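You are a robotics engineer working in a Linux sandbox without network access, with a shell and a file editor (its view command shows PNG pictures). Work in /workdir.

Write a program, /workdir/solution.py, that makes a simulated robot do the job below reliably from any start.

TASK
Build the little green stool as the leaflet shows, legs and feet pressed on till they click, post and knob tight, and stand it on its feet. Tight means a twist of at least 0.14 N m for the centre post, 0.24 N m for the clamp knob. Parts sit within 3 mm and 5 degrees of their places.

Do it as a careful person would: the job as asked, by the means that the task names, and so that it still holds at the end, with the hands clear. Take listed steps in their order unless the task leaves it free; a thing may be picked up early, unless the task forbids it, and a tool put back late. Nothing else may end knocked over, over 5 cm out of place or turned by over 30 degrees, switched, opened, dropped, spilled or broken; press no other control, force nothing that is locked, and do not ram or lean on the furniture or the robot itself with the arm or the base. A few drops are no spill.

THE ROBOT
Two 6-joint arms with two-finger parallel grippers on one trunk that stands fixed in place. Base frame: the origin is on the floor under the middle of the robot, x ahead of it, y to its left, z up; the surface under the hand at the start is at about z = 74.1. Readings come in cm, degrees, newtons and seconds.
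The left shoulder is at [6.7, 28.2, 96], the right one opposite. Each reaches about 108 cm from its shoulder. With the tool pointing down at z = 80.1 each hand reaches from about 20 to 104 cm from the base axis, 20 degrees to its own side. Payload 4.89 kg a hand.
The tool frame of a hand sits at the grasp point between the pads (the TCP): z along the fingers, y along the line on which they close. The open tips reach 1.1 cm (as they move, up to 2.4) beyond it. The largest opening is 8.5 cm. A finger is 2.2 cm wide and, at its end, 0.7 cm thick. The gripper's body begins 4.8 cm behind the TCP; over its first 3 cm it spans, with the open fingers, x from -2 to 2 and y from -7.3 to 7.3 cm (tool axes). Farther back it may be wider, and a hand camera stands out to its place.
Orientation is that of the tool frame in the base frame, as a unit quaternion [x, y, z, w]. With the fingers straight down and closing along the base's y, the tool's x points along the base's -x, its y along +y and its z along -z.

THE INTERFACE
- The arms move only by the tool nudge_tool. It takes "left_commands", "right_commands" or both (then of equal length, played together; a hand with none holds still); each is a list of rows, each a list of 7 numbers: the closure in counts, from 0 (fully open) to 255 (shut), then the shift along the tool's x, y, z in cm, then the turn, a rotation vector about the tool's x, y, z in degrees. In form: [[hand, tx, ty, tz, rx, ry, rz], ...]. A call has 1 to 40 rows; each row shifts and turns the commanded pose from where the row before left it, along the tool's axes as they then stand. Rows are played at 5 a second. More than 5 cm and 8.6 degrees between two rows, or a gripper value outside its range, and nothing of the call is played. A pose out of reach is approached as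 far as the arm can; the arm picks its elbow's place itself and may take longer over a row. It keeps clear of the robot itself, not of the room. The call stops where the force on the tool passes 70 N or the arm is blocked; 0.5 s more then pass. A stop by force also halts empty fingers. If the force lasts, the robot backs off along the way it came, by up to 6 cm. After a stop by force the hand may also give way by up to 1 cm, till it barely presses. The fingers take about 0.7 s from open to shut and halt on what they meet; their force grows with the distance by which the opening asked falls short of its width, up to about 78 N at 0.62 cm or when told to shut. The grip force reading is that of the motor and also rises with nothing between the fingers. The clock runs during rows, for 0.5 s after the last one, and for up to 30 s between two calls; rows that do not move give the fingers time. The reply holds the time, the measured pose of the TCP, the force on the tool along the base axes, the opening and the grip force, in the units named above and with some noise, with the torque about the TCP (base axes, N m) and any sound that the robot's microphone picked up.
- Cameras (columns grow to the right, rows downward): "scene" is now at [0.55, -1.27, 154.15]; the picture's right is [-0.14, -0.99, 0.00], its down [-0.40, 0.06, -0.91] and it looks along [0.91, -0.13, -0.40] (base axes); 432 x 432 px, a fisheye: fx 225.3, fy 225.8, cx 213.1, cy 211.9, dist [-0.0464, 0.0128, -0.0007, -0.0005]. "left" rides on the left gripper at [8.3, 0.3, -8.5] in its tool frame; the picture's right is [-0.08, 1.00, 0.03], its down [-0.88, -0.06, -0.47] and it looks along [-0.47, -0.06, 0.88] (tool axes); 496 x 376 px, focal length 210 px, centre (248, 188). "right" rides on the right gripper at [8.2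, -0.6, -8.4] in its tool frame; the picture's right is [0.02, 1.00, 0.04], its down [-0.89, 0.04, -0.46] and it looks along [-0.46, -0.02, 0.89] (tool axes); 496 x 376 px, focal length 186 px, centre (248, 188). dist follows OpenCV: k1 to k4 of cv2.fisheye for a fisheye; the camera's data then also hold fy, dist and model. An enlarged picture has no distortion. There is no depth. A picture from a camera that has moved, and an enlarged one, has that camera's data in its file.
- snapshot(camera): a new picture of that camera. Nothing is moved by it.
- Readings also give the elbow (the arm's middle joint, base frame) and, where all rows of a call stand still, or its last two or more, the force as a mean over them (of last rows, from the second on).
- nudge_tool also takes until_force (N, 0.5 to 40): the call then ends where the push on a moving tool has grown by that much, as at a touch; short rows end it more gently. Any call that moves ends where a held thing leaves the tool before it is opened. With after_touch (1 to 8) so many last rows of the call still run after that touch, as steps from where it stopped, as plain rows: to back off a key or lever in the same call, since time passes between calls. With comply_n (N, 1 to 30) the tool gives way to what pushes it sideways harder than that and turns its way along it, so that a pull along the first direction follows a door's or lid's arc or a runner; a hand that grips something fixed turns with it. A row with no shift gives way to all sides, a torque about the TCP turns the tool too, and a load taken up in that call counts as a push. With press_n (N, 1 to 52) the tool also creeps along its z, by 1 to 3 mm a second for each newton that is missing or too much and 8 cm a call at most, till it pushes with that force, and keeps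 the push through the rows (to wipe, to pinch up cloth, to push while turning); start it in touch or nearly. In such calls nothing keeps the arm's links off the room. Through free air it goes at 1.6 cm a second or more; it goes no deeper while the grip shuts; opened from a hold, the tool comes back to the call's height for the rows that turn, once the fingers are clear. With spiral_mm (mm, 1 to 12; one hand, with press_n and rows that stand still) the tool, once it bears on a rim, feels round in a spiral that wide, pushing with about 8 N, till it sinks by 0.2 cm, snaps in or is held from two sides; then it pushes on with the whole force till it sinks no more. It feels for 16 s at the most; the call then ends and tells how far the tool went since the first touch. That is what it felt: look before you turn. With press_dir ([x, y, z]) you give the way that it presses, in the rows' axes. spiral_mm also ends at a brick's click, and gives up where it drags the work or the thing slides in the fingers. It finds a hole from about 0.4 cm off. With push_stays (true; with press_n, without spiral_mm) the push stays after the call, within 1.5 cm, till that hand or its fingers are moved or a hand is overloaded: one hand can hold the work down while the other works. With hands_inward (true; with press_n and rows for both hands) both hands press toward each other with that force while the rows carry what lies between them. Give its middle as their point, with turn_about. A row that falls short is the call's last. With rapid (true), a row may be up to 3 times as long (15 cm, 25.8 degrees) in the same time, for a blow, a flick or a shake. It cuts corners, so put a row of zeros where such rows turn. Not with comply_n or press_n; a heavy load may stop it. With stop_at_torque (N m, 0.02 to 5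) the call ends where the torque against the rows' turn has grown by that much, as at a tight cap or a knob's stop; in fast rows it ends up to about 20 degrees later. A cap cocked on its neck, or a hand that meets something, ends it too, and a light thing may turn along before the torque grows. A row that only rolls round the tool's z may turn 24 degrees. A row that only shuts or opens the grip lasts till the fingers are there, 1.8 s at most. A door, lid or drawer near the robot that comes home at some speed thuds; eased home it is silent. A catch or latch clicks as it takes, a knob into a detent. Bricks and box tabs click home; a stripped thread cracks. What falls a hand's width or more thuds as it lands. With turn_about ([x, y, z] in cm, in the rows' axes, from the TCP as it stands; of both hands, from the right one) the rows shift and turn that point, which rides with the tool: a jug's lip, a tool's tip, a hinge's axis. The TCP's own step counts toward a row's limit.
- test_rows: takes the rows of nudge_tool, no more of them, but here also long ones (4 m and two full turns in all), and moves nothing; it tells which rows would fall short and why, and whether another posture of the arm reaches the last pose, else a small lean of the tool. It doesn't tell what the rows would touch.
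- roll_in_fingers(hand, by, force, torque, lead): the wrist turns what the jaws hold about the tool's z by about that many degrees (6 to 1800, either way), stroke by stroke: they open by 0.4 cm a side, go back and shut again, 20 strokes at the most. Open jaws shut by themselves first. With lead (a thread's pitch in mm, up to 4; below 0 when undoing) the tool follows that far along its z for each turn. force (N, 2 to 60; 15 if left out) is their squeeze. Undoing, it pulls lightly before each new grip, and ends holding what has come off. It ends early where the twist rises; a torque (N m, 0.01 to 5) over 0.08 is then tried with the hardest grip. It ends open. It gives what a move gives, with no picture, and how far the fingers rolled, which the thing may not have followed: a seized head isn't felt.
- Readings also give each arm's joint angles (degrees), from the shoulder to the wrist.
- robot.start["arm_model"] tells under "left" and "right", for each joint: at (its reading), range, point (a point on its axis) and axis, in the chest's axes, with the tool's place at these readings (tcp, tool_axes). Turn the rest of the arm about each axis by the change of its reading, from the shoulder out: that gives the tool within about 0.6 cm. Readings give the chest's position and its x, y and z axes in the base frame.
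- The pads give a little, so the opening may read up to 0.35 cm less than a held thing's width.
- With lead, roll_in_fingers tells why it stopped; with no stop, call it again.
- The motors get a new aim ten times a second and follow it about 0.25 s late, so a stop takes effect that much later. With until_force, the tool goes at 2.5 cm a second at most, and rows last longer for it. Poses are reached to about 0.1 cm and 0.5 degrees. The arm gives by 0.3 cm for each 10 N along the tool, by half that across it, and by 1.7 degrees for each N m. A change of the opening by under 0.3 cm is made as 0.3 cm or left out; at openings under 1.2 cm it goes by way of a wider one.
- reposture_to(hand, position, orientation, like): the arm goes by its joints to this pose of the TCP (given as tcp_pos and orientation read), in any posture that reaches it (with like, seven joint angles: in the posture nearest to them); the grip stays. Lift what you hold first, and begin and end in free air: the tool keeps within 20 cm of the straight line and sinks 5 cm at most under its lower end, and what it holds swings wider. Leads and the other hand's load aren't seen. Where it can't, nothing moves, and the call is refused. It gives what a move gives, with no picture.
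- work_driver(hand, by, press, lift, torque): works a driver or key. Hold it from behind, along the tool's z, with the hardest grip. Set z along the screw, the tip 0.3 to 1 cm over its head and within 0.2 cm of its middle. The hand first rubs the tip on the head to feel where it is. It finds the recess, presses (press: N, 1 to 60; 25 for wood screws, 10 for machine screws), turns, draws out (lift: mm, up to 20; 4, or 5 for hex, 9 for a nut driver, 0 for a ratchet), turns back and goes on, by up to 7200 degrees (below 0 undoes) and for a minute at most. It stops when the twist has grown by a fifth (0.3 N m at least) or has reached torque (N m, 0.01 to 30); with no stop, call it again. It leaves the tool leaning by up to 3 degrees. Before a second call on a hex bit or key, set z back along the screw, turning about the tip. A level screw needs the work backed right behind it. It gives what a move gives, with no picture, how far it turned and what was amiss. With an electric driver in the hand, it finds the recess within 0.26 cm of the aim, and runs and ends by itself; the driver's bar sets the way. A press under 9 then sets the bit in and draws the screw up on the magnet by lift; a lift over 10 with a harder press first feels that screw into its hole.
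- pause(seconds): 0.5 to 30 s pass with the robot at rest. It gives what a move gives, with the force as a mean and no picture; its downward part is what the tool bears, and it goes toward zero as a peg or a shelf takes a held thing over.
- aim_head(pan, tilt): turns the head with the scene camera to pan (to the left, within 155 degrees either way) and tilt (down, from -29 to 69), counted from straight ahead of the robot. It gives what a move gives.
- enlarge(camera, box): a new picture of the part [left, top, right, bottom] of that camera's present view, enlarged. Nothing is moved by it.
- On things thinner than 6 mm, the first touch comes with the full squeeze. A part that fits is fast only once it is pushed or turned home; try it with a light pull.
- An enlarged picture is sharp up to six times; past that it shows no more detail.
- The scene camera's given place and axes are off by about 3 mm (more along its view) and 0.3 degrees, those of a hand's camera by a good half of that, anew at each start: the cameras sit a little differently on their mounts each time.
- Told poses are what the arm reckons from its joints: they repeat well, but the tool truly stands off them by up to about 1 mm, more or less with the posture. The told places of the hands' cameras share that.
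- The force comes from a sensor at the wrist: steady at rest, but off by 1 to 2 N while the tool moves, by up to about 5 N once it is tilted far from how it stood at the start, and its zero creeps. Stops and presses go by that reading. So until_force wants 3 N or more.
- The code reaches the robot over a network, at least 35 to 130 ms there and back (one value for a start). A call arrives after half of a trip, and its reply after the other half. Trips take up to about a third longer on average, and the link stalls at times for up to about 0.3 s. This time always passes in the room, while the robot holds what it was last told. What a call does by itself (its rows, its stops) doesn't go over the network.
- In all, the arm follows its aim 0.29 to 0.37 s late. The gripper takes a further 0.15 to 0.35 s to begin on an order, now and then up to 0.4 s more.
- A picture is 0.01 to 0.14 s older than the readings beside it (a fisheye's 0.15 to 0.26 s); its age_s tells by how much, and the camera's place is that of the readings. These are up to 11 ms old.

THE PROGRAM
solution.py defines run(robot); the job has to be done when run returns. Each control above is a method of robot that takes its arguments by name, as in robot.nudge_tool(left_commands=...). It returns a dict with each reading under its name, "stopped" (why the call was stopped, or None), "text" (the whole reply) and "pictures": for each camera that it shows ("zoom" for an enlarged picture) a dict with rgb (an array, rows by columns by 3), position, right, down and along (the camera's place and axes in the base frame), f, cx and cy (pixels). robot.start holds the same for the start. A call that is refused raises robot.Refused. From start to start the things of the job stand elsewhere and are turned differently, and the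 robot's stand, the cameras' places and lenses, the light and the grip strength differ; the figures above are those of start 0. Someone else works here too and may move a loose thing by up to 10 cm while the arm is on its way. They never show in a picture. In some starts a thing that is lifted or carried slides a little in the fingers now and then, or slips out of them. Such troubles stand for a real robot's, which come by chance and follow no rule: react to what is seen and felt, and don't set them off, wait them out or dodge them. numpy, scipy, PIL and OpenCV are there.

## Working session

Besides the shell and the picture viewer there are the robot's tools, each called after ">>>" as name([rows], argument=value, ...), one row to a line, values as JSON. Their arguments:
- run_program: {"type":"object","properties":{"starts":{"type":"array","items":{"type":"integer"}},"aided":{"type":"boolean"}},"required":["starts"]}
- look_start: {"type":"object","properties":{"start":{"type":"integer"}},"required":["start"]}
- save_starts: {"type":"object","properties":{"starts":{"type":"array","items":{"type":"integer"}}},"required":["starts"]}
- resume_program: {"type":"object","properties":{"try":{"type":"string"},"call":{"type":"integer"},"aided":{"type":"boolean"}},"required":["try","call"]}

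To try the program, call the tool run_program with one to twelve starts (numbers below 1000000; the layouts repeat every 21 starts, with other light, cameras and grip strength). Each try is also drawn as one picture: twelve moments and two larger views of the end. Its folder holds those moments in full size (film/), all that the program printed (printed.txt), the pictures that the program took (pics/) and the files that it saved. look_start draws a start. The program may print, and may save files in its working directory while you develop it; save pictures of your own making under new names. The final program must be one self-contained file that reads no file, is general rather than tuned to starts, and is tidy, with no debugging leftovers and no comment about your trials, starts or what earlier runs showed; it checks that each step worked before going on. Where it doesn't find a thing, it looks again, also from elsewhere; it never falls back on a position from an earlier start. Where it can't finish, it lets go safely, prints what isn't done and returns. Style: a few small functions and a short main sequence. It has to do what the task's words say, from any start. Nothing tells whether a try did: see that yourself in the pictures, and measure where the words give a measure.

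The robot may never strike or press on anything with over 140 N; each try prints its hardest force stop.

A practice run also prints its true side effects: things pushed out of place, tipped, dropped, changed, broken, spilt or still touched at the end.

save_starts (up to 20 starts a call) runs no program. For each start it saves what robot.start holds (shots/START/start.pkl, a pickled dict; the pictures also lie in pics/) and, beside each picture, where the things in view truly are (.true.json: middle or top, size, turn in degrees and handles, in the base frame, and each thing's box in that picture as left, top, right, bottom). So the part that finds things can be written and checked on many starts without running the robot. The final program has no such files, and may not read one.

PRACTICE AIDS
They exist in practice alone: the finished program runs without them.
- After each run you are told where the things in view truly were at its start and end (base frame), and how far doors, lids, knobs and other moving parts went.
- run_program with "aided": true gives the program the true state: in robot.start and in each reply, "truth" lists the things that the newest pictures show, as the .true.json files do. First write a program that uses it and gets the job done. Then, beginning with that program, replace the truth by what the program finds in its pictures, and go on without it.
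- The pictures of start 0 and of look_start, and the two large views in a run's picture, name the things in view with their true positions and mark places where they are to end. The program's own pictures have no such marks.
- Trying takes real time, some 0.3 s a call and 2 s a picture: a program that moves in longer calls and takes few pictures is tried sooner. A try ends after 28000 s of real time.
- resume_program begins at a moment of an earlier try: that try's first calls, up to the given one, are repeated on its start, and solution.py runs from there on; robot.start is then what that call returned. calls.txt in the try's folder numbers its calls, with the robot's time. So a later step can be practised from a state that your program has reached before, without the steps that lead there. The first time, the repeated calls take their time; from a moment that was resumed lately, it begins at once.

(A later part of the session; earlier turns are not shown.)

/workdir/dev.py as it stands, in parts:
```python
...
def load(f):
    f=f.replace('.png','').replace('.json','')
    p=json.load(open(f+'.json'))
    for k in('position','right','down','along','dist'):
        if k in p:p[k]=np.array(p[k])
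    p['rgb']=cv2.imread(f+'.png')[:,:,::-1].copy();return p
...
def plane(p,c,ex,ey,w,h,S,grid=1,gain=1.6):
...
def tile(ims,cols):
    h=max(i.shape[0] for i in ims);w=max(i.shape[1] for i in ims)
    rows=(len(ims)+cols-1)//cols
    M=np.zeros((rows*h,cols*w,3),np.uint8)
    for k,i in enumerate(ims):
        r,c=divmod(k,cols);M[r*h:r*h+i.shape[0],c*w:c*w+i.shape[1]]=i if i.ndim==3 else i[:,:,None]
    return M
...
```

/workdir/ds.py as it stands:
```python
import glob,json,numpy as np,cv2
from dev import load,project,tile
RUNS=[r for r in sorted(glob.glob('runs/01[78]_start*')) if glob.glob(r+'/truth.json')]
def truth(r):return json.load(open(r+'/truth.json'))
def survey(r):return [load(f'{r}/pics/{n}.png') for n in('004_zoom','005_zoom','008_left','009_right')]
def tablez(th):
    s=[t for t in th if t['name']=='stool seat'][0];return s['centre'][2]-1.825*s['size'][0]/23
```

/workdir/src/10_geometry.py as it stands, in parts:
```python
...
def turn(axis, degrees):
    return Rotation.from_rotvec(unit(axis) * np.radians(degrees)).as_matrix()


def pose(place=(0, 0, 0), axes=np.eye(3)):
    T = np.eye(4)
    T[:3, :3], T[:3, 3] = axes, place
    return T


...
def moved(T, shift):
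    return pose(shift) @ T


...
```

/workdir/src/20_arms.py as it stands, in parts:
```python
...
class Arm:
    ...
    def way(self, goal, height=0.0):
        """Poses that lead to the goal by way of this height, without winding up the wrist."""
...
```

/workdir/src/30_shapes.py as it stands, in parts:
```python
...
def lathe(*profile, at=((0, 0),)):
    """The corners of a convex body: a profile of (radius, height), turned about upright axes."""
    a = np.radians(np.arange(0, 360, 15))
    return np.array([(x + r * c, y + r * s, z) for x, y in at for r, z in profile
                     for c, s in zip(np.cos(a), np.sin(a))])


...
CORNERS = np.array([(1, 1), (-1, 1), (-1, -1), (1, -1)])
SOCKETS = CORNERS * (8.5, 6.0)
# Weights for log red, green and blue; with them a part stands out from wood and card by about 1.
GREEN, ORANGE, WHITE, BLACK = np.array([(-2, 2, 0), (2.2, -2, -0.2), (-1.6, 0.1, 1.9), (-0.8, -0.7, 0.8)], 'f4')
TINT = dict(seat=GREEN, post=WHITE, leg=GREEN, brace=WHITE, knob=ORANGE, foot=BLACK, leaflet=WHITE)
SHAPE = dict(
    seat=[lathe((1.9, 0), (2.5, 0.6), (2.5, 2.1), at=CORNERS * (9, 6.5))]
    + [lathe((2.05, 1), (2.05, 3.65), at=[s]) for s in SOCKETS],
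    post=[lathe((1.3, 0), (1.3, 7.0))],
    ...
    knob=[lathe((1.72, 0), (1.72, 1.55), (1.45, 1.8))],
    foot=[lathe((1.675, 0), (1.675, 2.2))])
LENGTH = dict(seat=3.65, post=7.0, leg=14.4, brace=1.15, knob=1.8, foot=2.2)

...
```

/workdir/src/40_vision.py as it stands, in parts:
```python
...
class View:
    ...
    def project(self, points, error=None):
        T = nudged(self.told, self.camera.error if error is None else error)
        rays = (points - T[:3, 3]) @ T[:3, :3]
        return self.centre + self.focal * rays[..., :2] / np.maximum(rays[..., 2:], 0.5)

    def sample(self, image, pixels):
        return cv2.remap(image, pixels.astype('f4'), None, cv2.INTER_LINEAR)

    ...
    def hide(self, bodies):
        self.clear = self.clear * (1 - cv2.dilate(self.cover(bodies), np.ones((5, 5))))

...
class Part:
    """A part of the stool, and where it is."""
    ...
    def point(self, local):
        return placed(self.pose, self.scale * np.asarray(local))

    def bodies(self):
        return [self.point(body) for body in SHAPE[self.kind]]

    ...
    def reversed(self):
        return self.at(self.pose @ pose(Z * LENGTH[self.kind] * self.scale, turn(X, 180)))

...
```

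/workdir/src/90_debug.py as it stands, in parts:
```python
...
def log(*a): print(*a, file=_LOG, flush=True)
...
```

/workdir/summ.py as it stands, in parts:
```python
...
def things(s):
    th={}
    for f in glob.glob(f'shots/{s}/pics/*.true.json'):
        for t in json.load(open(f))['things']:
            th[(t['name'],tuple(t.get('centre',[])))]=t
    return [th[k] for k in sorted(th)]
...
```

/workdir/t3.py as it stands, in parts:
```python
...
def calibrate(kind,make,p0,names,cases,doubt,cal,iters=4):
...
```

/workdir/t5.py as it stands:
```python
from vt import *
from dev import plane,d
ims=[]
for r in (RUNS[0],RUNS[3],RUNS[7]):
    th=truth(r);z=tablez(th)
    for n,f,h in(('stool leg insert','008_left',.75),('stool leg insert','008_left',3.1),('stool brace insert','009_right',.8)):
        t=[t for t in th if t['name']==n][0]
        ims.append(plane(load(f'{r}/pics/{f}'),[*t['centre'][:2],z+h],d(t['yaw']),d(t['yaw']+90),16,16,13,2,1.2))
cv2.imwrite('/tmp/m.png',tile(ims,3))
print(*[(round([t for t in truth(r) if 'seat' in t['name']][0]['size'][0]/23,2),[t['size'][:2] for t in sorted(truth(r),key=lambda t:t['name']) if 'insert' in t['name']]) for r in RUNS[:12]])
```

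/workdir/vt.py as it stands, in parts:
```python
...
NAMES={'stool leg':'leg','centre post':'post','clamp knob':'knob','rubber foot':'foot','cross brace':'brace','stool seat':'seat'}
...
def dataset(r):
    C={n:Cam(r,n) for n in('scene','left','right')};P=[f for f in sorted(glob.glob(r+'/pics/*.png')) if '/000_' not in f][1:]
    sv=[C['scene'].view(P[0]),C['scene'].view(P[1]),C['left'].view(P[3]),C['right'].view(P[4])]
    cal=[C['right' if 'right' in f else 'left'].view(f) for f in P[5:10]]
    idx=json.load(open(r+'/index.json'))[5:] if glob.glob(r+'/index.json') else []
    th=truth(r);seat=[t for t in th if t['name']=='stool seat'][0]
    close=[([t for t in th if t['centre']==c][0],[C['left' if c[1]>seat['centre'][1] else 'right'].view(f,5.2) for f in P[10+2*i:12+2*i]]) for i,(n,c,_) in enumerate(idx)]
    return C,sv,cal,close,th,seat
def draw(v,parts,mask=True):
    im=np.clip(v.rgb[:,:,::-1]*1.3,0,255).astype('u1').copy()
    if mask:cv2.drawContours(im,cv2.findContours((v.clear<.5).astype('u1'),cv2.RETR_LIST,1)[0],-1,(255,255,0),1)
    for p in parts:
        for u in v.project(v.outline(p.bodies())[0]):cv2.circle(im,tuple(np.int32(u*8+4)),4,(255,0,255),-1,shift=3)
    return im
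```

View /tmp/m.png

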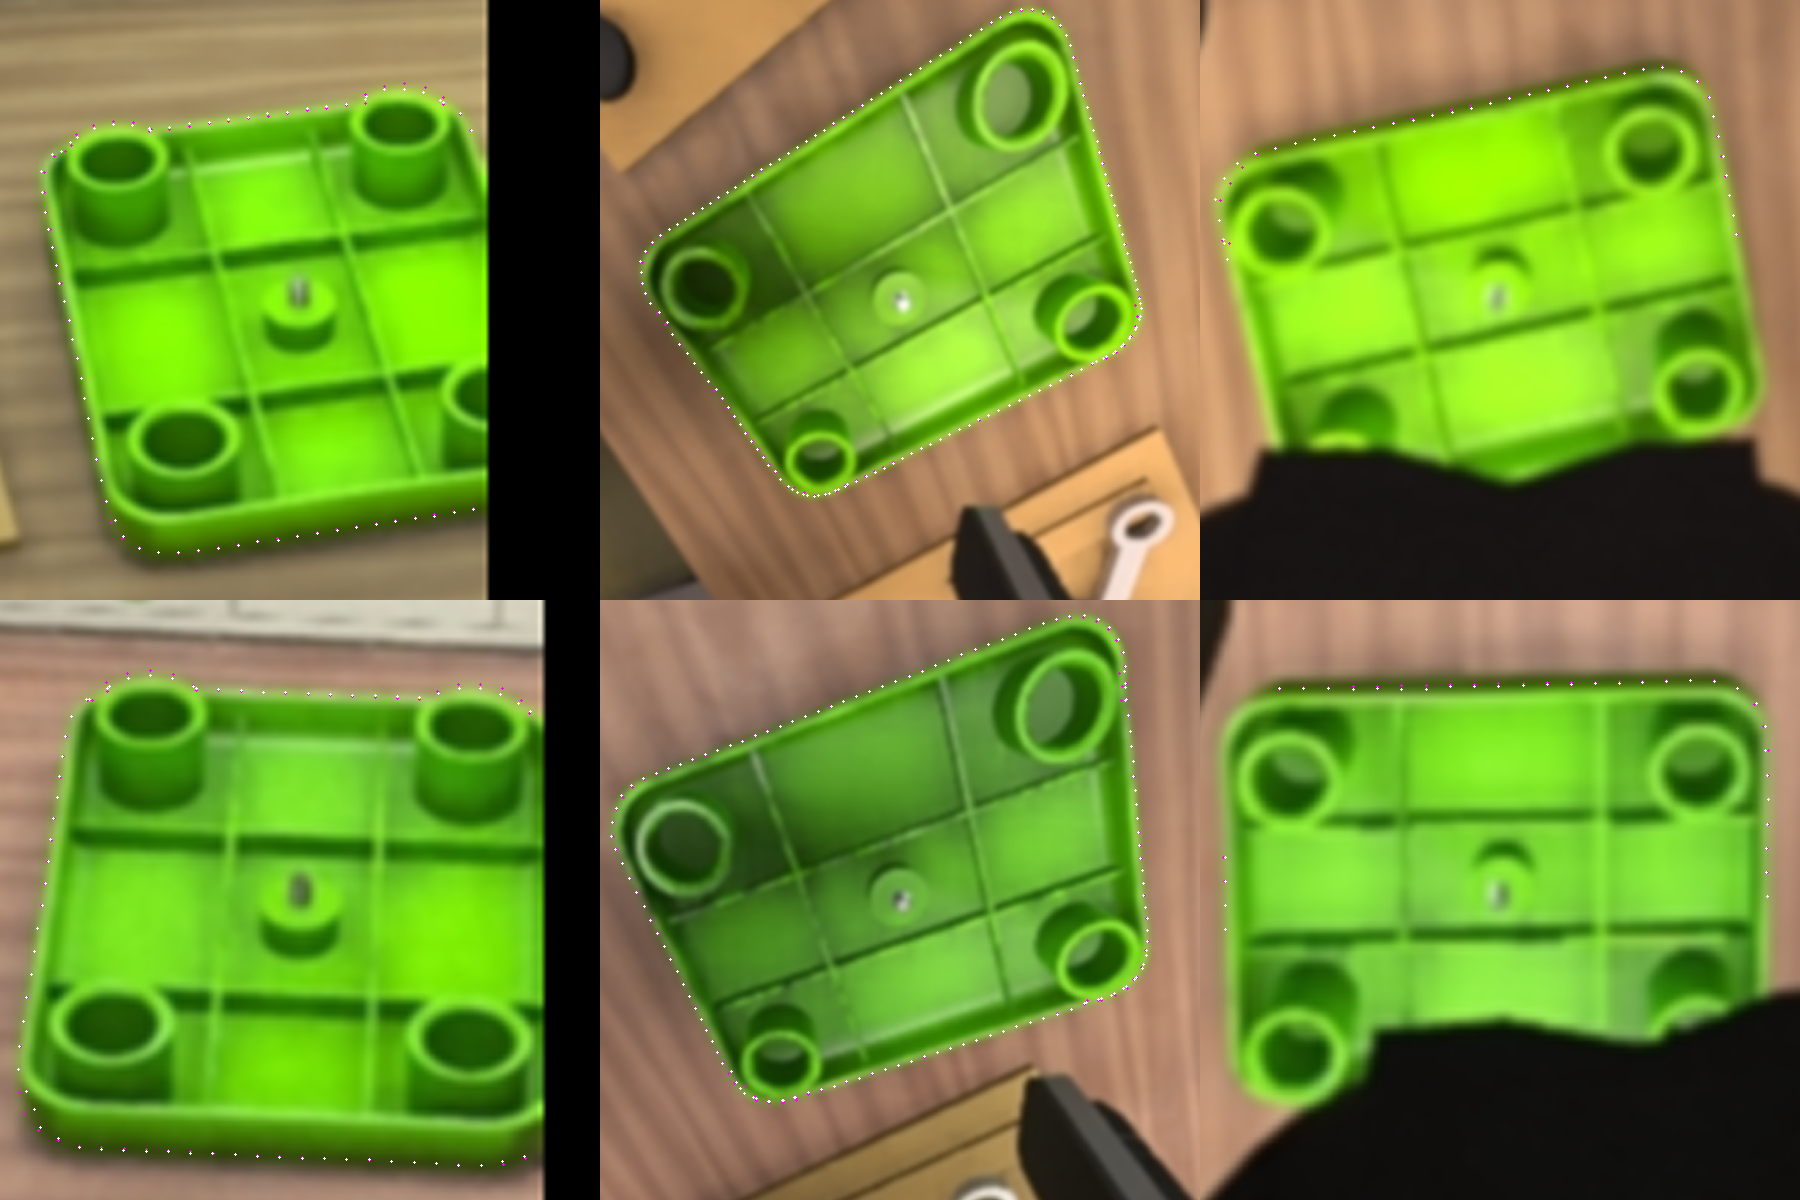

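```bash
cd /workdir && python3 - <<'E'
s=open('ds.py').read()
s=s.replace("def truth(r):return json.load(open(r+'/truth.json'))",'''def truth(r):
    from summ import things
    th=json.load(open(r+'/truth.json'));k=int(r.split('start')[1])%21
    for t in things(k)+things(k+21):
        if 'insert' in t['name'] and t['name'] not in [u['name'] for u in th]:th.append(t)
    return th''')
open('ds.py','w').write(s)
E
sed -i 's/(RUNS\[0\],RUNS\[3\],RUNS\[7\])/(RUNS[0],RUNS[6])/' t5.py; rm /tmp/m.png; python3 t5.py
```

```text
(0.98, [[26.2, 28.0], [20.7, 26.3]]) (1.0, [[25.5, 26.6], [21.2, 27.0]]) (0.97, [[20.4, 26.0]]) (0.97, [[26.6, 28.6], [20.3, 25.9]]) (1.0, [[26.6, 28.6], [21.1, 26.8]]) (0.97, [[25.5, 26.6], [20.4, 26.0]]) (1.03, [[24.8, 28.6], [21.8, 27.8]]) (0.97, [[26.6, 28.1], [20.3, 25.9]]) (1.01, [[26.6, 28.6], [21.4, 27.2]]) (0.97, [[26.0, 26.2], [20.4, 26.0]]) (0.99, [[26.6, 26.8], [20.9, 26.6]]) (0.98, [[24.0, 26.7], [20.6, 26.3]])
```

View /tmp/m.png

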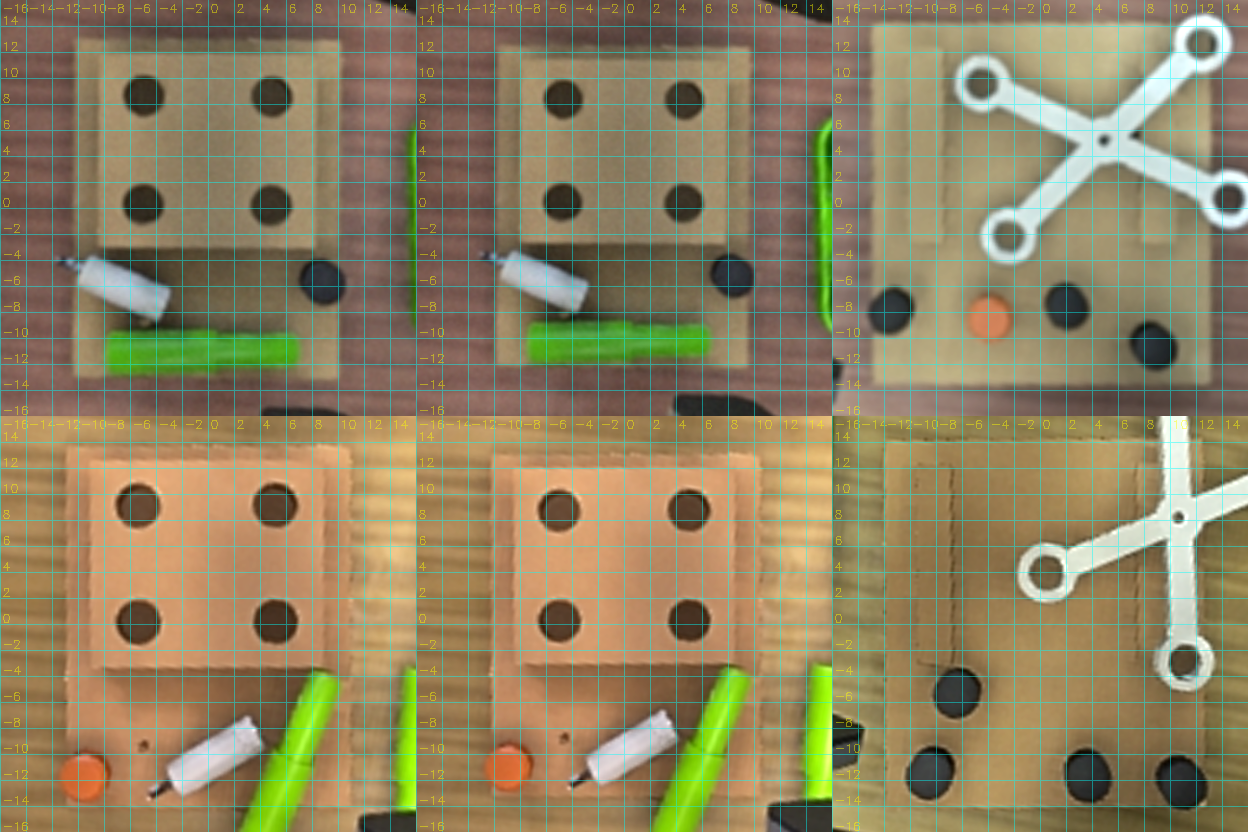

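```bash
cd /workdir && python3 - <<'E'
s=open('src/30_shapes.py').read()
s=s.replace("""GREEN, ORANGE, WHITE, BLACK = np.array([(-2, 2, 0), (2.2, -2, -0.2), (-1.6, 0.1, 1.9), (-0.8, -0.7, 0.8)], 'f4')
TINT = dict(seat=GREEN, post=WHITE, leg=GREEN, brace=WHITE, knob=ORANGE, foot=BLACK, leaflet=WHITE)""",
"""GREEN, ORANGE, WHITE, BLACK, DARK = np.array(
    [(-2, 2, 0), (2.2, -2, -0.2), (-1.6, 0.1, 1.9), (-0.8, -0.7, 0.8), (-0.5, -0.5, -0.3)], 'f4')
TINT = dict(seat=GREEN, post=WHITE, leg=GREEN, brace=WHITE, knob=ORANGE, foot=BLACK, leaflet=WHITE, block=DARK)""")
s=s.replace("""seat=[lathe((1.9, 0), (2.5, 0.6), (2.5, 2.1), at=CORNERS * (9, 6.5))]
    + [lathe((2.05, 1), (2.05, 3.65), at=[s]) for s in SOCKETS],""","""seat=[lathe((2.38, 1.0), (2.4, 2.2), at=CORNERS * (9.12, 6.62))]
    + [lathe((2.0, 1), (2.0, 3.55), at=[s]) for s in SOCKETS],""")
s=s.replace("""    foot=[lathe((1.675, 0), (1.675, 2.2))])
LENGTH = dict(seat=3.65, post=7.0, leg=14.4, brace=1.15, knob=1.8, foot=2.2)""","""    foot=[lathe((1.675, 0), (1.675, 2.2))],
    leaflet=[np.array([(0, -18, 0), (0, 18, 0), (8, 18, 25), (8, -18, 25)], float)],
    block=[lathe((1.55, 3.1), at=[c]) for c in CORNERS * (4.1, 4.8)])
LENGTH = dict(seat=3.65, post=7.0, leg=14.4, brace=1.15, knob=1.8, foot=2.2, leaflet=0, block=3.1)""")
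open('src/30_shapes.py','w').write(s)
E
cat > src/50_survey.py <<'E'

# ---------------------------------------------------------------- finding things

CELL = 1 / 3
GRID = np.stack(np.meshgrid(np.arange(48, 124, CELL), np.arange(-84, 72, CELL)), axis=-1)
LYING = turn(Y, 90)
# The ways in which each kind may rest: its axes, the height of its middle over the table,
# the heights at which its colour shows, and the turns about the vertical to be tried.
RESTING = dict(
    seat=[(np.eye(3), 1.83, [1.8], range(0, 180, 6))],
    leaflet=[(np.eye(3), 0, [0.3], range(-24, 25, 3))],
    block=[(np.eye(3), 1.55, [3.1], range(-40, 41, 5))],
    brace=[(np.eye(3), h, [h + 0.3], range(0, 180, 4)) for h in (1.0, 2.2)],
    leg=[(LYING, h, [h], range(0, 180, 9)) for h in (1.9, 3.8)] + [(np.eye(3), 7.6, [4, 7, 10, 13], [0])],
    post=[(LYING, h, [h], range(0, 180, 15)) for h in (1.7, 3.8)] + [(np.eye(3), 4.0, [2, 4, 6], [0])],
    knob=[(np.eye(3), h, [h + 0.3], [0]) for h in (1.4, 3.8)] + [(LYING, 2.1, [2.1], range(0, 180, 30))],
    foot=[(np.eye(3), h, [h + 0.3], [0]) for h in (1.6, 3.9)] + [(LYING, 2.1, [2.1], range(0, 180, 30))])
ON_TABLE = (1.5, 1.5, 0.02, 0, 0, 5)


def ramp(value, low, high):
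    return np.clip((value - low) / (high - low), 0, 1)


def likeness(view, kind, table):
    """For each pixel, from 0 to 1, how well it matches the kind's colour as set against the table's."""
    colour = np.log(view.rgb + 8)
    pixels = view.project(np.dstack([GRID, np.full(GRID.shape[:2], table)])[90:-75:3, 45:-75:3])
    colour = colour - np.median(view.sample(colour, pixels)[view.sample(view.clear, pixels) > 0.99], axis=0)
    red, green, blue = np.moveaxis(colour, 2, 0)
    if TINT[kind] is WHITE:
        return np.minimum(ramp(blue - red, 0.1, 0.28), ramp(green, -0.25, 0.1))
    if TINT[kind] is BLACK:
        return np.minimum(ramp(blue - red, 0.15, 0.33), ramp(-green, 0.25, 0.5))
    return ramp(colour @ TINT[kind], 0.4, 0.7)


def layer(views, images, height):
    """The views' images as maps of a level plane, each with a map of where it sees that plane."""
    for view, image in zip(views, images):
        pixels = view.project(np.dstack([GRID, np.full(GRID.shape[:2], height)]))
        yield view.sample(image, pixels), view.sample(view.clear, pixels) > 0.99


def footprint(bodies, corner, shape):
    mask = np.zeros(shape, 'f4')
    for body in bodies:
        cv2.fillConvexPoly(mask, cv2.convexHull(np.int32((body[:, :2] - corner) / CELL * 8)), 1, shift=3)
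    return mask


def template(part):
    """Counts a colour for the part inside its footprint, and against it in a band round that."""
    half = int(np.abs(np.vstack(part.bodies())[:, :2]).max() / CELL) + 6
    inside = footprint(part.bodies(), -half * CELL, (2 * half + 1,) * 2)
    band = np.abs(ndimage.distance_transform_edt(1 - inside) - 3) < 1.6
    return (inside / inside.sum() - 0.8 * band / band.sum()).astype('f4')


def guesses(kind, views, table, scale, known):
    """Rough poses at which all views show the kind's colour in its shape, the best first."""
    images, found = [likeness(view, kind, table) for view in views], []
    taken = footprint([b for p in known if TINT[p.kind] is TINT[kind] for b in p.bodies()], GRID[0, 0], GRID.shape[:2])
    for axes, middle, heights, yaws in RESTING[kind]:
        maps = [np.where(seen, image, 2) for h in heights for image, seen in layer(views, images, table + h)]
        hull = np.min(maps, axis=0) % 2 * (1 - cv2.dilate(taken, np.ones((3, 3))))
        parts = [Part(kind, pose(axes=turn(Z, yaw) @ axes) @ pose(-Z * LENGTH[kind] / 2 * scale), scale) for yaw in yaws]
        scores = np.array([cv2.filter2D(hull, -1, template(part), borderType=cv2.BORDER_CONSTANT) for part in parts])
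        best = scores.max(0)
        for i, j in np.argwhere((best > 0.3) & (best == ndimage.maximum_filter(best, 7))):
            part = parts[scores[:, i, j].argmax()]
            found.append((best[i, j], part.at(moved(part.pose, [*GRID[i, j], table + middle]))))
    return sorted(found, key=lambda guess: -guess[0])


def refined(part, views, reach=1.2):
    """A loose part fitted to the views, a leg whichever way round suits them."""
    if part.kind in ('seat', 'leaflet', 'block'):
        return fit(part, views, ON_TABLE, reach)
    doubt = dict(brace=(5, 5, 5), foot=(15, 15, 0), knob=(15, 15, 0)).get(part.kind, (8, 8, 0))
    ways = [part, part.reversed()] if part.kind == 'leg' else [part]
    return max((fit(way, views, (1, 1, 1, *doubt), reach) for way in ways), key=lambda way: way.quality)


def gap(a, b):
    """The least distance between two parts' axes."""
    a, b = (p.point(np.outer(np.linspace(0.1, 0.9, 12), Z) * LENGTH[p.kind]) for p in (a, b))
    return np.linalg.norm(a[:, None] - b, axis=2).min()


def find(kind, count, views, table, scale, known=()):
    """Up to count parts of this kind that the views show, other than the known ones."""
    rated = []
    for score, part in guesses(kind, views, table, scale, known)[:3 * count + 2]:
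        part = refined(part, views)
        rated.append((score * part.quality, part))
    found = []
    for score, part in sorted(rated, key=lambda rating: -rating[0]):
        part.score = score
        if score > 0.12 and all(gap(part, other) > 1.9 for other in found):
            found.append(part)
    return found[:count]

E
cat > t6.py <<'E'
from vt import *
import pickle
def truemid(p):return p.middle+(p.axis*.95*p.scale if p.kind=='post' else 0)
def world(r,verbose=True):
    C,sv,cal,close,th,t=dataset(r);z=tablez(th);t0=time.time()
    s=guesses('seat',sv,74,1,[])[0][1];s=fit(s,sv,[2,2,1,0,0,5],1.5,True);s=fit(s,sv+cal,[2,2,1,0,0,5],1,True);dz=s.pose[2,3]-z
    s.pose[2,3]=z;s=fit(s,sv+cal,ON_TABLE,.6,True);out=f"{r[-2:]} seat {s.pose[:2,3]-t['centre'][:2]} dz{dz:.2f} s{s.scale-(t['size'][0]+t['size'][1])/41:.3f}"
    known=[s]
    for k,n in(('leaflet',1),('block',1),('brace',1),('leg',4),('post',1),('knob',1),('foot',4)):
        f=find(k,n+1,sv,z,1 if k=='leaflet' else s.scale,known);known+=f[:n]
        tr=[np.array(u['centre']) for u in th if NAMES.get(u['name'])==k]
        e=max([min([min(np.linalg.norm(truemid(q)-c) for q in(p,p.reversed())) for p in f[:n]]+[99]) for c in tr]+[0])
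        out+=f" |{k[:3]} "+(f"e{e:.1f} " if tr else '')+(f"{f[n-1].score:.2f}" if len(f)>=n else 'MISS')+(f"/{f[n].score:.2f}" if len(f)>n else '')
    if verbose:print(out,'%.0fs'%(time.time()-t0))
    return C,sv,cal,close,th,known
if __name__=='__main__':
  ims=[];W={}
  for r in RUNS:
    C,sv,cal,close,th,known=world(r);W[r]=([(p.kind,p.pose,p.scale) for p in known],{n:c.error for n,c in C.items()})
    if r[-2:] in sys.argv[1:]:ims+=[draw(v,known,False) for v in sv]
  pickle.dump(W,open('/tmp/W.pkl','wb'))
  if ims:cv2.imwrite('/tmp/m.png',tile(ims,4))
E
python3 t6.py 27 31 46
```

```text
26 seat [0.07 0.05] dz-0.22 s0.006 |lea 0.18/0.18 |blo 0.45 |bra e0.4 0.46 |leg e0.3 0.57/0.19 |pos e46.9 0.28/0.24 |kno e0.4 0.49/0.37 |foo e51.9 MISS 4s
27 seat [-0.01 -0.03] dz-0.23 s0.004 |lea 0.18/0.17 |blo MISS |bra e0.2 0.50 |leg e0.8 0.34/0.21 |pos e0.2 0.44/0.44 |kno e0.1 0.51 |foo e0.3 0.44/0.35 4s
28 seat [0.03 0.03] dz0.01 s0.004 |lea MISS |blo 0.31 |bra e0.4 0.50 |leg e0.3 0.37/0.35 |pos e99.0 MISS |kno e0.1 0.50 |foo e7.7 0.27/0.12 3s
29 seat [-0.09  0.02] dz0.10 s0.003 |lea 0.24/0.19 |blo 0.27 |bra e0.2 0.48/0.13 |leg e16.8 0.27/0.25 |pos e57.2 0.33/0.24 |kno e0.1 0.68 |foo e59.6 MISS 4s
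30 seat [-0.02  0.03] dz0.26 s0.003 |lea MISS |blo 0.44/0.15 |bra e0.8 0.36 |leg e0.9 0.48/0.23 |pos e61.4 0.47/0.31 |kno e0.2 0.59/0.13 |foo e61.1 MISS 3s
31 seat [-0.07  0.18] dz0.41 s-0.003 |lea MISS |blo 0.33 |bra e0.3 0.45 |leg e0.3 0.52/0.43 |pos e60.7 0.40/0.24 |kno e48.1 0.46/0.44 |foo e3.1 0.42/0.41 4s
32 seat [-0.01  0.02] dz-0.12 s0.006 |lea 0.16/0.15 |blo 0.45 |bra e0.3 0.40/0.13 |leg e0.5 0.50/0.23 |pos e56.9 0.27 |kno e0.3 0.67/0.37 |foo e0.3 0.50 4s
33 seat [-0.   -0.01] dz0.06 s-0.001 |lea 0.15 |blo 0.36 |bra e0.3 0.37/0.12 |leg e1.1 0.45/0.38 |pos e0.2 0.43/0.31 |kno e0.1 0.61 |foo e10.1 MISS 4s
34 seat [ 0.07 -0.13] dz-0.02 s0.009 |lea 0.19/0.16 |blo 0.31 |bra e0.3 0.42 |leg e11.2 0.43/0.34 |pos e48.2 0.32/0.31 |kno e0.2 0.68/0.12 |foo e0.3 0.46 4s
35 seat [0.04 0.01] dz-0.13 s0.004 |lea 0.19/0.19 |blo 0.36 |bra e0.4 0.52/0.15 |leg e11.0 0.45/0.36 |pos e0.2 0.62/0.39 |kno e0.2 0.75/0.12 |foo e0.5 0.52/0.31 4s
36 seat [0.01 0.01] dz0.00 s0.003 |lea 0.23/0.16 |blo MISS |bra e0.1 0.41/0.13 |leg e0.4 0.60/0.20 |pos e0.2 0.50/0.37 |kno e0.1 0.61/0.21 |foo e56.4 0.14/0.13 4s
37 seat [-0.03  0.01] dz0.10 s0.009 |lea MISS |blo 0.48/0.24 |bra e0.3 0.50 |leg e0.5 0.65/0.20 |pos e48.4 0.45/0.28 |kno e0.3 0.72/0.15 |foo e0.2 0.40 4s
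38 seat [-0.01  0.01] dz0.17 s0.002 |lea 0.21/0.15 |blo MISS |bra e0.4 0.55/0.13 |leg e0.5 0.47/0.21 |pos e0.2 0.65/0.27 |kno e0.2 0.79/0.28 |foo e10.0 0.20/0.15 3s
39 seat [-0.03  0.09] dz0.16 s-0.002 |lea 0.20/0.20 |blo MISS |bra e0.2 0.39/0.15 |leg e0.5 0.60/0.18 |pos e67.2 0.47/0.32 |kno e0.2 0.75/0.20 |foo e0.4 0.49/0.23 4s
40 seat [-0.06  0.05] dz-0.26 s0.003 |lea 0.23/0.20 |blo MISS |bra e0.2 0.46/0.15 |leg e8.1 0.21/0.20 |pos e53.9 0.30/0.18 |kno e0.1 0.58/0.13 |foo e0.2 0.44/0.33 3s
41 seat [0.01 0.02] dz-0.03 s0.001 |lea 0.22/0.21 |blo MISS |bra e0.4 0.48 |leg e0.4 0.30/0.21 |pos e46.2 0.25/0.24 |kno e0.4 0.63/0.42 |foo e7.6 0.42/0.40 4s
42 seat [-0.02  0.07] dz0.15 s0.004 |lea 0.18/0.14 |blo 0.31 |bra e0.1 0.41 |leg e18.6 0.31/0.28 |pos e33.1 0.20/0.14 |kno e0.1 0.61/0.36 |foo e10.0 0.20/0.17 4s
43 seat [ 0.09 -0.05] dz0.09 s0.002 |lea 0.21/0.21 |blo 0.35/0.20 |bra e0.4 0.36 |leg e0.3 0.58/0.20 |pos e0.3 0.50/0.33 |kno e0.3 0.51/0.12 |foo e27.5 MISS 3s
45 seat [ 0.11 -0.  ] dz-0.08 s0.002 |lea MISS |blo 0.32 |bra e0.4 0.55 |leg e0.7 0.48/0.21 |pos e38.2 0.40/0.37 |kno e0.3 0.71 |foo e0.5 0.42/0.13 3s
46 seat [-0.   -0.02] dz-0.31 s-0.002 |lea 0.14/0.13 |blo 0.41 |bra e0.4 0.47 |leg e0.5 0.37/0.36 |pos e0.6 0.50/0.31 |kno e0.3 0.58/0.24 |foo e5.9 0.13 4s
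```

View /tmp/m.png

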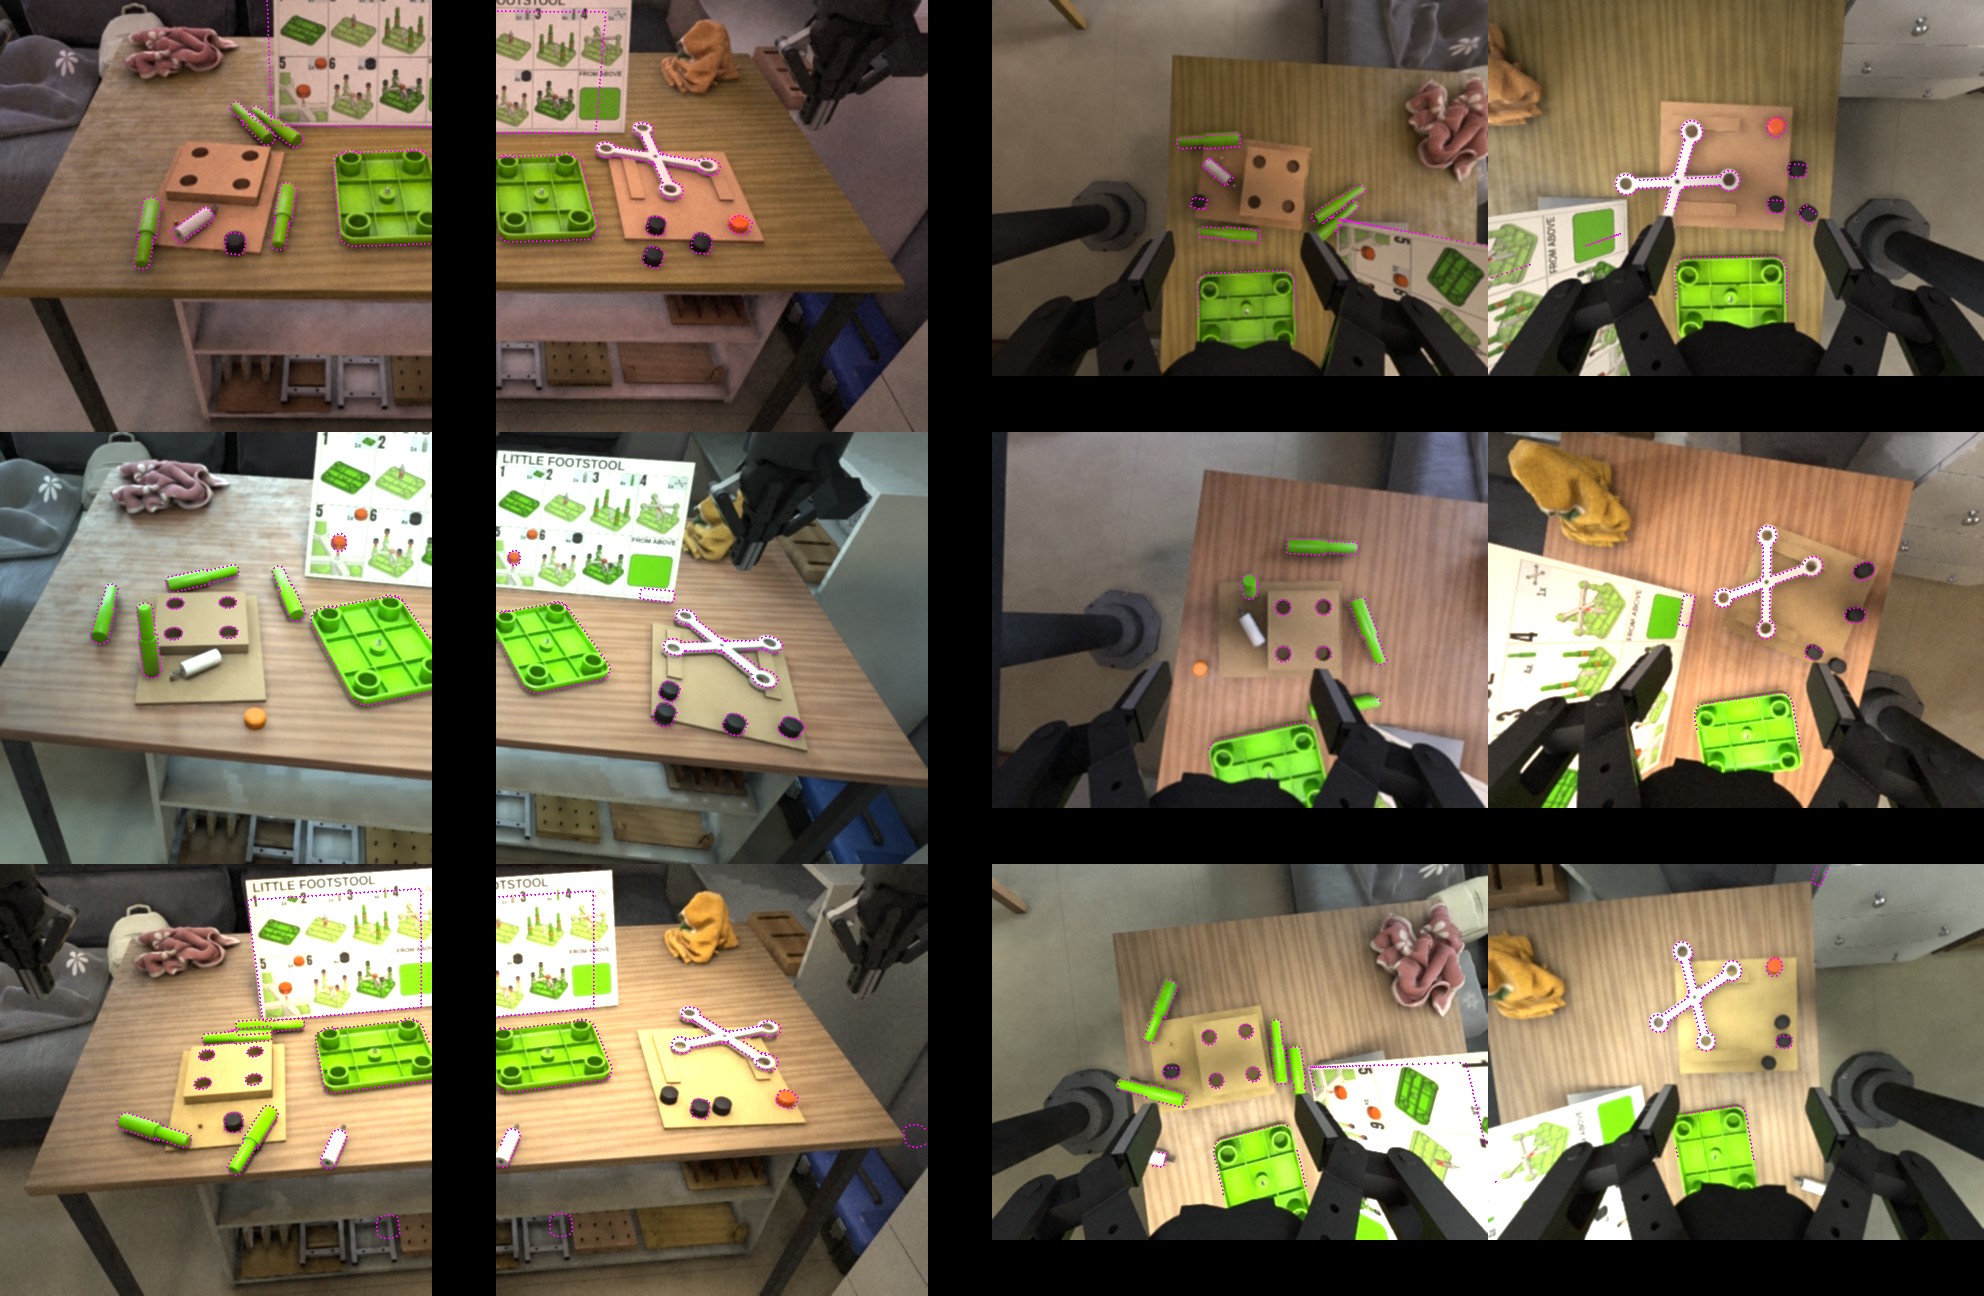

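```bash
cd /workdir && cat > t7.py <<'E'
from t3 import *
import pickle
W=pickle.load(open('/tmp/W.pkl','rb'));cases=[]
mk=lambda p:[np.array([(0,-p[0],0),(0,p[0],0),(p[1],p[0],p[2]),(p[1],-p[0],p[2])],float)]
SHAPE['leaflet']=mk([21,8,28.5])
for r in RUNS:
    C,sv,cal,close,th,t=dataset(r)
    for n,e in W[r][1].items():C[n].error=e
    v=sv+cal+[C['scene'].view(r+'/pics/006_zoom.png')]
    g=guesses('leaflet',sv,tablez(th),1,[])
    if g:cases.append((fit(g[0][1],v,[3,3,0,0,0,5],3),v))
p=calibrate('leaflet',mk,[21,8,28.5],'w x z',cases,[2,2,0,0,0,5],False,8)
E
python3 t7.py
```

```text
leaflet {'w': 20.92, 'x': 9.81, 'z': 27.88} pix [-0.13 -0.6   0.56] q [0.   0.05 0.35] err [0.   0.01 0.   0.  ] [0.   0.01 0.   0.  ]
leaflet {'w': 20.95, 'x': 14.8, 'z': 26.04} pix [-0.1  -0.58  0.45] q [0.03 0.05 0.49] err [0.   0.14 0.   0.  ] [0.03 0.07 0.   0.  ]
```

```bash
cd /workdir && python3 - <<'E'
s=open('src/30_shapes.py').read()
s=s.replace("[(0, -18, 0), (0, 18, 0), (8, 18, 25), (8, -18, 25)]","[(0, -21, 0), (0, 21, 0), (15, 21, 25.9), (15, -21, 25.9)]")
open('src/30_shapes.py','w').write(s)
s=open('src/50_survey.py').read()
a=s.index("def ramp(");b=s.index("def refined(")
s=s[:a]+'''def ramp(value, low, high):
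    return np.clip((value - low) / (high - low), 0, 1)


def likeness(colour, tint):
    """From 0 to 1, how well log colours, taken against the table's, match a part's."""
    red, green, blue = np.moveaxis(colour, -1, 0)
    if tint is WHITE:
        return np.minimum(ramp(blue - red, 0.1, 0.28), ramp(green, -0.25, 0.1))
    if tint is BLACK:
        return np.minimum(ramp(blue - red, 0.15, 0.33), ramp(-green, 0.25, 0.5))
    return ramp(colour @ tint, *((0.1, 0.6) if tint is DARK else (0.4, 0.7)))


def footprint(bodies, corner=GRID[0, 0], shape=GRID.shape[:2]):
    mask = np.zeros(shape, 'f4')
    for body in bodies:
        cv2.fillConvexPoly(mask, cv2.convexHull(np.int32((body[:, :2] - corner) / CELL * 8)), 1, shift=3)
    return mask


def template(part):
    """Counts a colour for the part inside its footprint, and against it in a band round that."""
    half = int(np.abs(np.vstack(part.bodies())[:, :2]).max() / CELL) + 6
    inside = footprint(part.bodies(), -half * CELL, (2 * half + 1,) * 2)
    band = np.abs(ndimage.distance_transform_edt(1 - inside) - 3) < 1.6
    return (inside / inside.sum() - 0.7 * band / band.sum()).astype('f4')


'''+s[b:s.index("def find(")]+'''class Survey:
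    """Views of the table from several places, and the search in them."""

    def __init__(self, views, table, scale):
        self.views, self.table, self.scale, self.colours = views, table, scale, []
        for view in views:
            colour = np.log(view.rgb + 8)
            level, seen = (image[90:-75, 45:-75] for image in self.level(view, colour, 0))
            self.colours.append(colour - np.median(level[seen] if seen.any() else colour[0], axis=0))
        wood = self.agreed([ramp(c[..., 0] - c[..., 2], -0.3, -0.15) for c in self.colours], [0.5])
        self.on_table = ramp(cv2.blur(wood, (33, 33)), 0.2, 0.4)

    def level(self, view, image, height):
        """A view's image as a map of a plane above the table, and where the view sees that plane."""
        pixels = view.project(np.dstack([GRID, np.full(GRID.shape[:2], self.table + height)]))
        return view.sample(image, pixels), view.sample(view.clear, pixels) > 0.99

    def agreed(self, images, heights):
        """A map of the least that the views' images show at these heights."""
        levels = [self.level(view, image, h) for view, image in zip(self.views, images) for h in heights]
        return np.min([np.where(seen, image, 2) for image, seen in levels], axis=0) % 2

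    def guesses(self, kind, known=()):
        """Rough poses at which all views show the kind's colour in its shape, the best first."""
        images, found = [likeness(colour, TINT[kind]) for colour in self.colours], []
        taken = footprint([body for part in known if TINT[part.kind] is TINT[kind] for body in part.bodies()])
        allowed = (1 - cv2.dilate(taken, np.ones((3, 3)))) * (self.on_table if kind in ('post', 'foot') else 1)
        scale = 1 if kind == 'leaflet' else self.scale
        for axes, middle, heights, yaws in RESTING[kind]:
            shown = self.agreed(images, heights) * allowed
            parts = [Part(kind, pose(axes=turn(Z, yaw) @ axes) @ pose(-Z * LENGTH[kind] / 2 * scale), scale)
                     for yaw in yaws]
            scores = np.array([cv2.filter2D(shown, -1, template(p), borderType=cv2.BORDER_CONSTANT) for p in parts])
            best = scores.max(0)
            for i, j in np.argwhere((best > 0.25) & (best == ndimage.maximum_filter(best, 7))):
                part = parts[scores[:, i, j].argmax()]
                found.append((best[i, j], part.at(moved(part.pose, [*GRID[i, j], self.table + middle]))))
        return sorted(found, key=lambda guess: -guess[0])

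    def find(self, kind, count, known=()):
        """Up to count things of this kind, other than the known ones."""
        fitted = [(score, refined(part, self.views)) for score, part in self.guesses(kind, known)[:5 * count + 4]]
        found = []
        for score, part in sorted(fitted, key=lambda pair: -pair[0] * pair[1].quality):
            part.score = score * part.quality
            if part.score > 0.1 and all(gap(part, other) > 1.9 for other in found):
                found.append(part)
        return found[:count]

'''
s=s.replace("""        return fit(part, views, ON_TABLE, reach)""","""        return fit(part, views, ON_TABLE, 3.0 if part.kind == 'leaflet' else reach)""")
open('src/50_survey.py','w').write(s)
s=open('t6.py').read()
s=s.replace("guesses('seat',sv,74,1,[])","Survey(sv,74,1).guesses('seat')").replace("known=[s]\n","known=[s];S=Survey(sv,z,s.scale)\n").replace("f=find(k,n+1,sv,z,1 if k=='leaflet' else s.scale,known);known+=f[:n]","f=S.find(k,n+1,known);known+=f[:n]\n        if k=='leaflet' and f:\n            for v in sv:v.hide(f[0].bodies())")
open('t6.py','w').write(s)
E
python3 t6.py 29 34 40 | cut -c1-3,20-
```

```text
26  dz-0.22 s0.006 |lea 0.29/0.13 |blo 0.51/0.17 |bra e0.4 0.46 |leg e0.3 0.57/0.11 |pos e0.2 0.38/0.13 |kno e0.4 0.49 |foo e0.4 0.37 4s
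27 3] dz-0.23 s0.004 |lea 0.18/0.11 |blo 0.38 |bra e0.2 0.51 |leg e0.9 0.34 |pos e0.2 0.44/0.11 |kno e0.1 0.52 |foo e0.3 0.44/0.35 5s
28  dz0.01 s0.004 |lea MISS |blo 0.43 |bra e0.4 0.50 |leg e0.3 0.37/0.36 |pos e0.2 0.39/0.39 |kno e0.1 0.50 |foo e0.4 0.39 5s
29 2] dz0.10 s0.003 |lea 0.34/0.15 |blo 0.40 |bra e0.2 0.48 |leg e0.5 0.27/0.12 |pos e0.3 0.41 |kno e0.1 0.68 |foo e32.4 MISS 4s
30 3] dz0.26 s0.003 |lea MISS |blo 0.52/0.25 |bra e0.8 0.36 |leg e0.9 0.47/0.24 |pos e61.4 0.48/0.32 |kno e0.2 0.60/0.13 |foo e0.5 0.37/0.11 4s
31 8] dz0.41 s-0.003 |lea MISS |blo 0.54/0.22 |bra e0.3 0.45 |leg e0.3 0.52/0.44 |pos e60.7 0.41/0.28 |kno e48.1 0.46/0.44 |foo e3.1 0.42/0.41 5s
32 2] dz-0.12 s0.006 |lea 0.29/0.13 |blo 0.51/0.22 |bra e0.3 0.40 |leg e0.5 0.51 |pos e0.2 0.21 |kno e0.3 0.67 |foo e0.3 0.50 4s
33 1] dz0.06 s-0.001 |lea MISS |blo 0.43 |bra e0.3 0.37/0.15 |leg e1.1 0.45/0.40 |pos e0.2 0.43/0.28 |kno e0.1 0.61 |foo e10.1 MISS 5s
34 3] dz-0.02 s0.009 |lea 0.26/0.12 |blo 0.40/0.14 |bra e0.3 0.42 |leg e0.5 0.35 |pos e0.3 0.48/0.18 |kno e0.2 0.68/0.12 |foo e0.3 0.46 4s
35  dz-0.13 s0.004 |lea 0.23/0.13 |blo 0.45/0.20 |bra e0.4 0.52 |leg e0.3 0.36/0.15 |pos e0.2 0.62 |kno e0.2 0.75/0.12 |foo e0.5 0.56/0.31 5s
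36  dz0.00 s0.003 |lea 0.25 |blo 0.48 |bra e0.1 0.43 |leg e0.4 0.60/0.18 |pos e0.2 0.50 |kno e0.1 0.61 |foo e44.1 0.15/0.13 4s
37 1] dz0.10 s0.009 |lea 0.14 |blo 0.56/0.29 |bra e0.3 0.50 |leg e0.5 0.65 |pos e0.3 0.30 |kno e0.3 0.72 |foo e0.2 0.46/0.16 4s
38 1] dz0.17 s0.002 |lea MISS |blo 0.44/0.16 |bra e0.4 0.55/0.14 |leg e0.5 0.47/0.23 |pos e0.2 0.65/0.46 |kno e0.2 0.80/0.28 |foo e0.3 0.42/0.29 5s
39 9] dz0.16 s-0.002 |lea 0.33/0.14 |blo 0.40/0.21 |bra e0.2 0.39 |leg e0.5 0.61/0.10 |pos e0.5 0.42 |kno e0.2 0.75 |foo e0.4 0.49/0.14 4s
40 5] dz-0.26 s0.003 |lea 0.26/0.12 |blo 0.30/0.10 |bra e0.2 0.46 |leg e1.3 0.22 |pos e0.1 0.31 |kno e0.1 0.59 |foo e0.2 0.53/0.11 3s
41  dz-0.03 s0.001 |lea 0.37/0.10 |blo 0.42/0.25 |bra e0.4 0.48 |leg e0.4 0.31 |pos e0.5 0.35 |kno e0.4 0.63/0.24 |foo e7.6 0.43/0.40 4s
42 7] dz0.15 s0.004 |lea 0.31/0.10 |blo 0.45 |bra e0.1 0.41 |leg e0.3 0.30/0.25 |pos e0.1 0.41 |kno e0.1 0.62/0.36 |foo e0.3 0.37/0.18 4s
43 5] dz0.09 s0.002 |lea 0.24/0.15 |blo 0.51/0.26 |bra e0.4 0.36 |leg e0.3 0.58 |pos e0.3 0.50 |kno e0.3 0.51/0.13 |foo e27.5 0.11 4s
45  ] dz-0.08 s0.002 |lea MISS |blo 0.41/0.22 |bra e0.4 0.55 |leg e0.7 0.48/0.22 |pos e38.2 0.42/0.38 |kno e0.3 0.73 |foo e0.5 0.42/0.15 4s
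46 2] dz-0.31 s-0.002 |lea 0.27 |blo 0.53/0.22 |bra e0.4 0.47 |leg e0.5 0.39 |pos e0.6 0.50 |kno e0.3 0.58/0.22 |foo e58.1 MISS 3s
```

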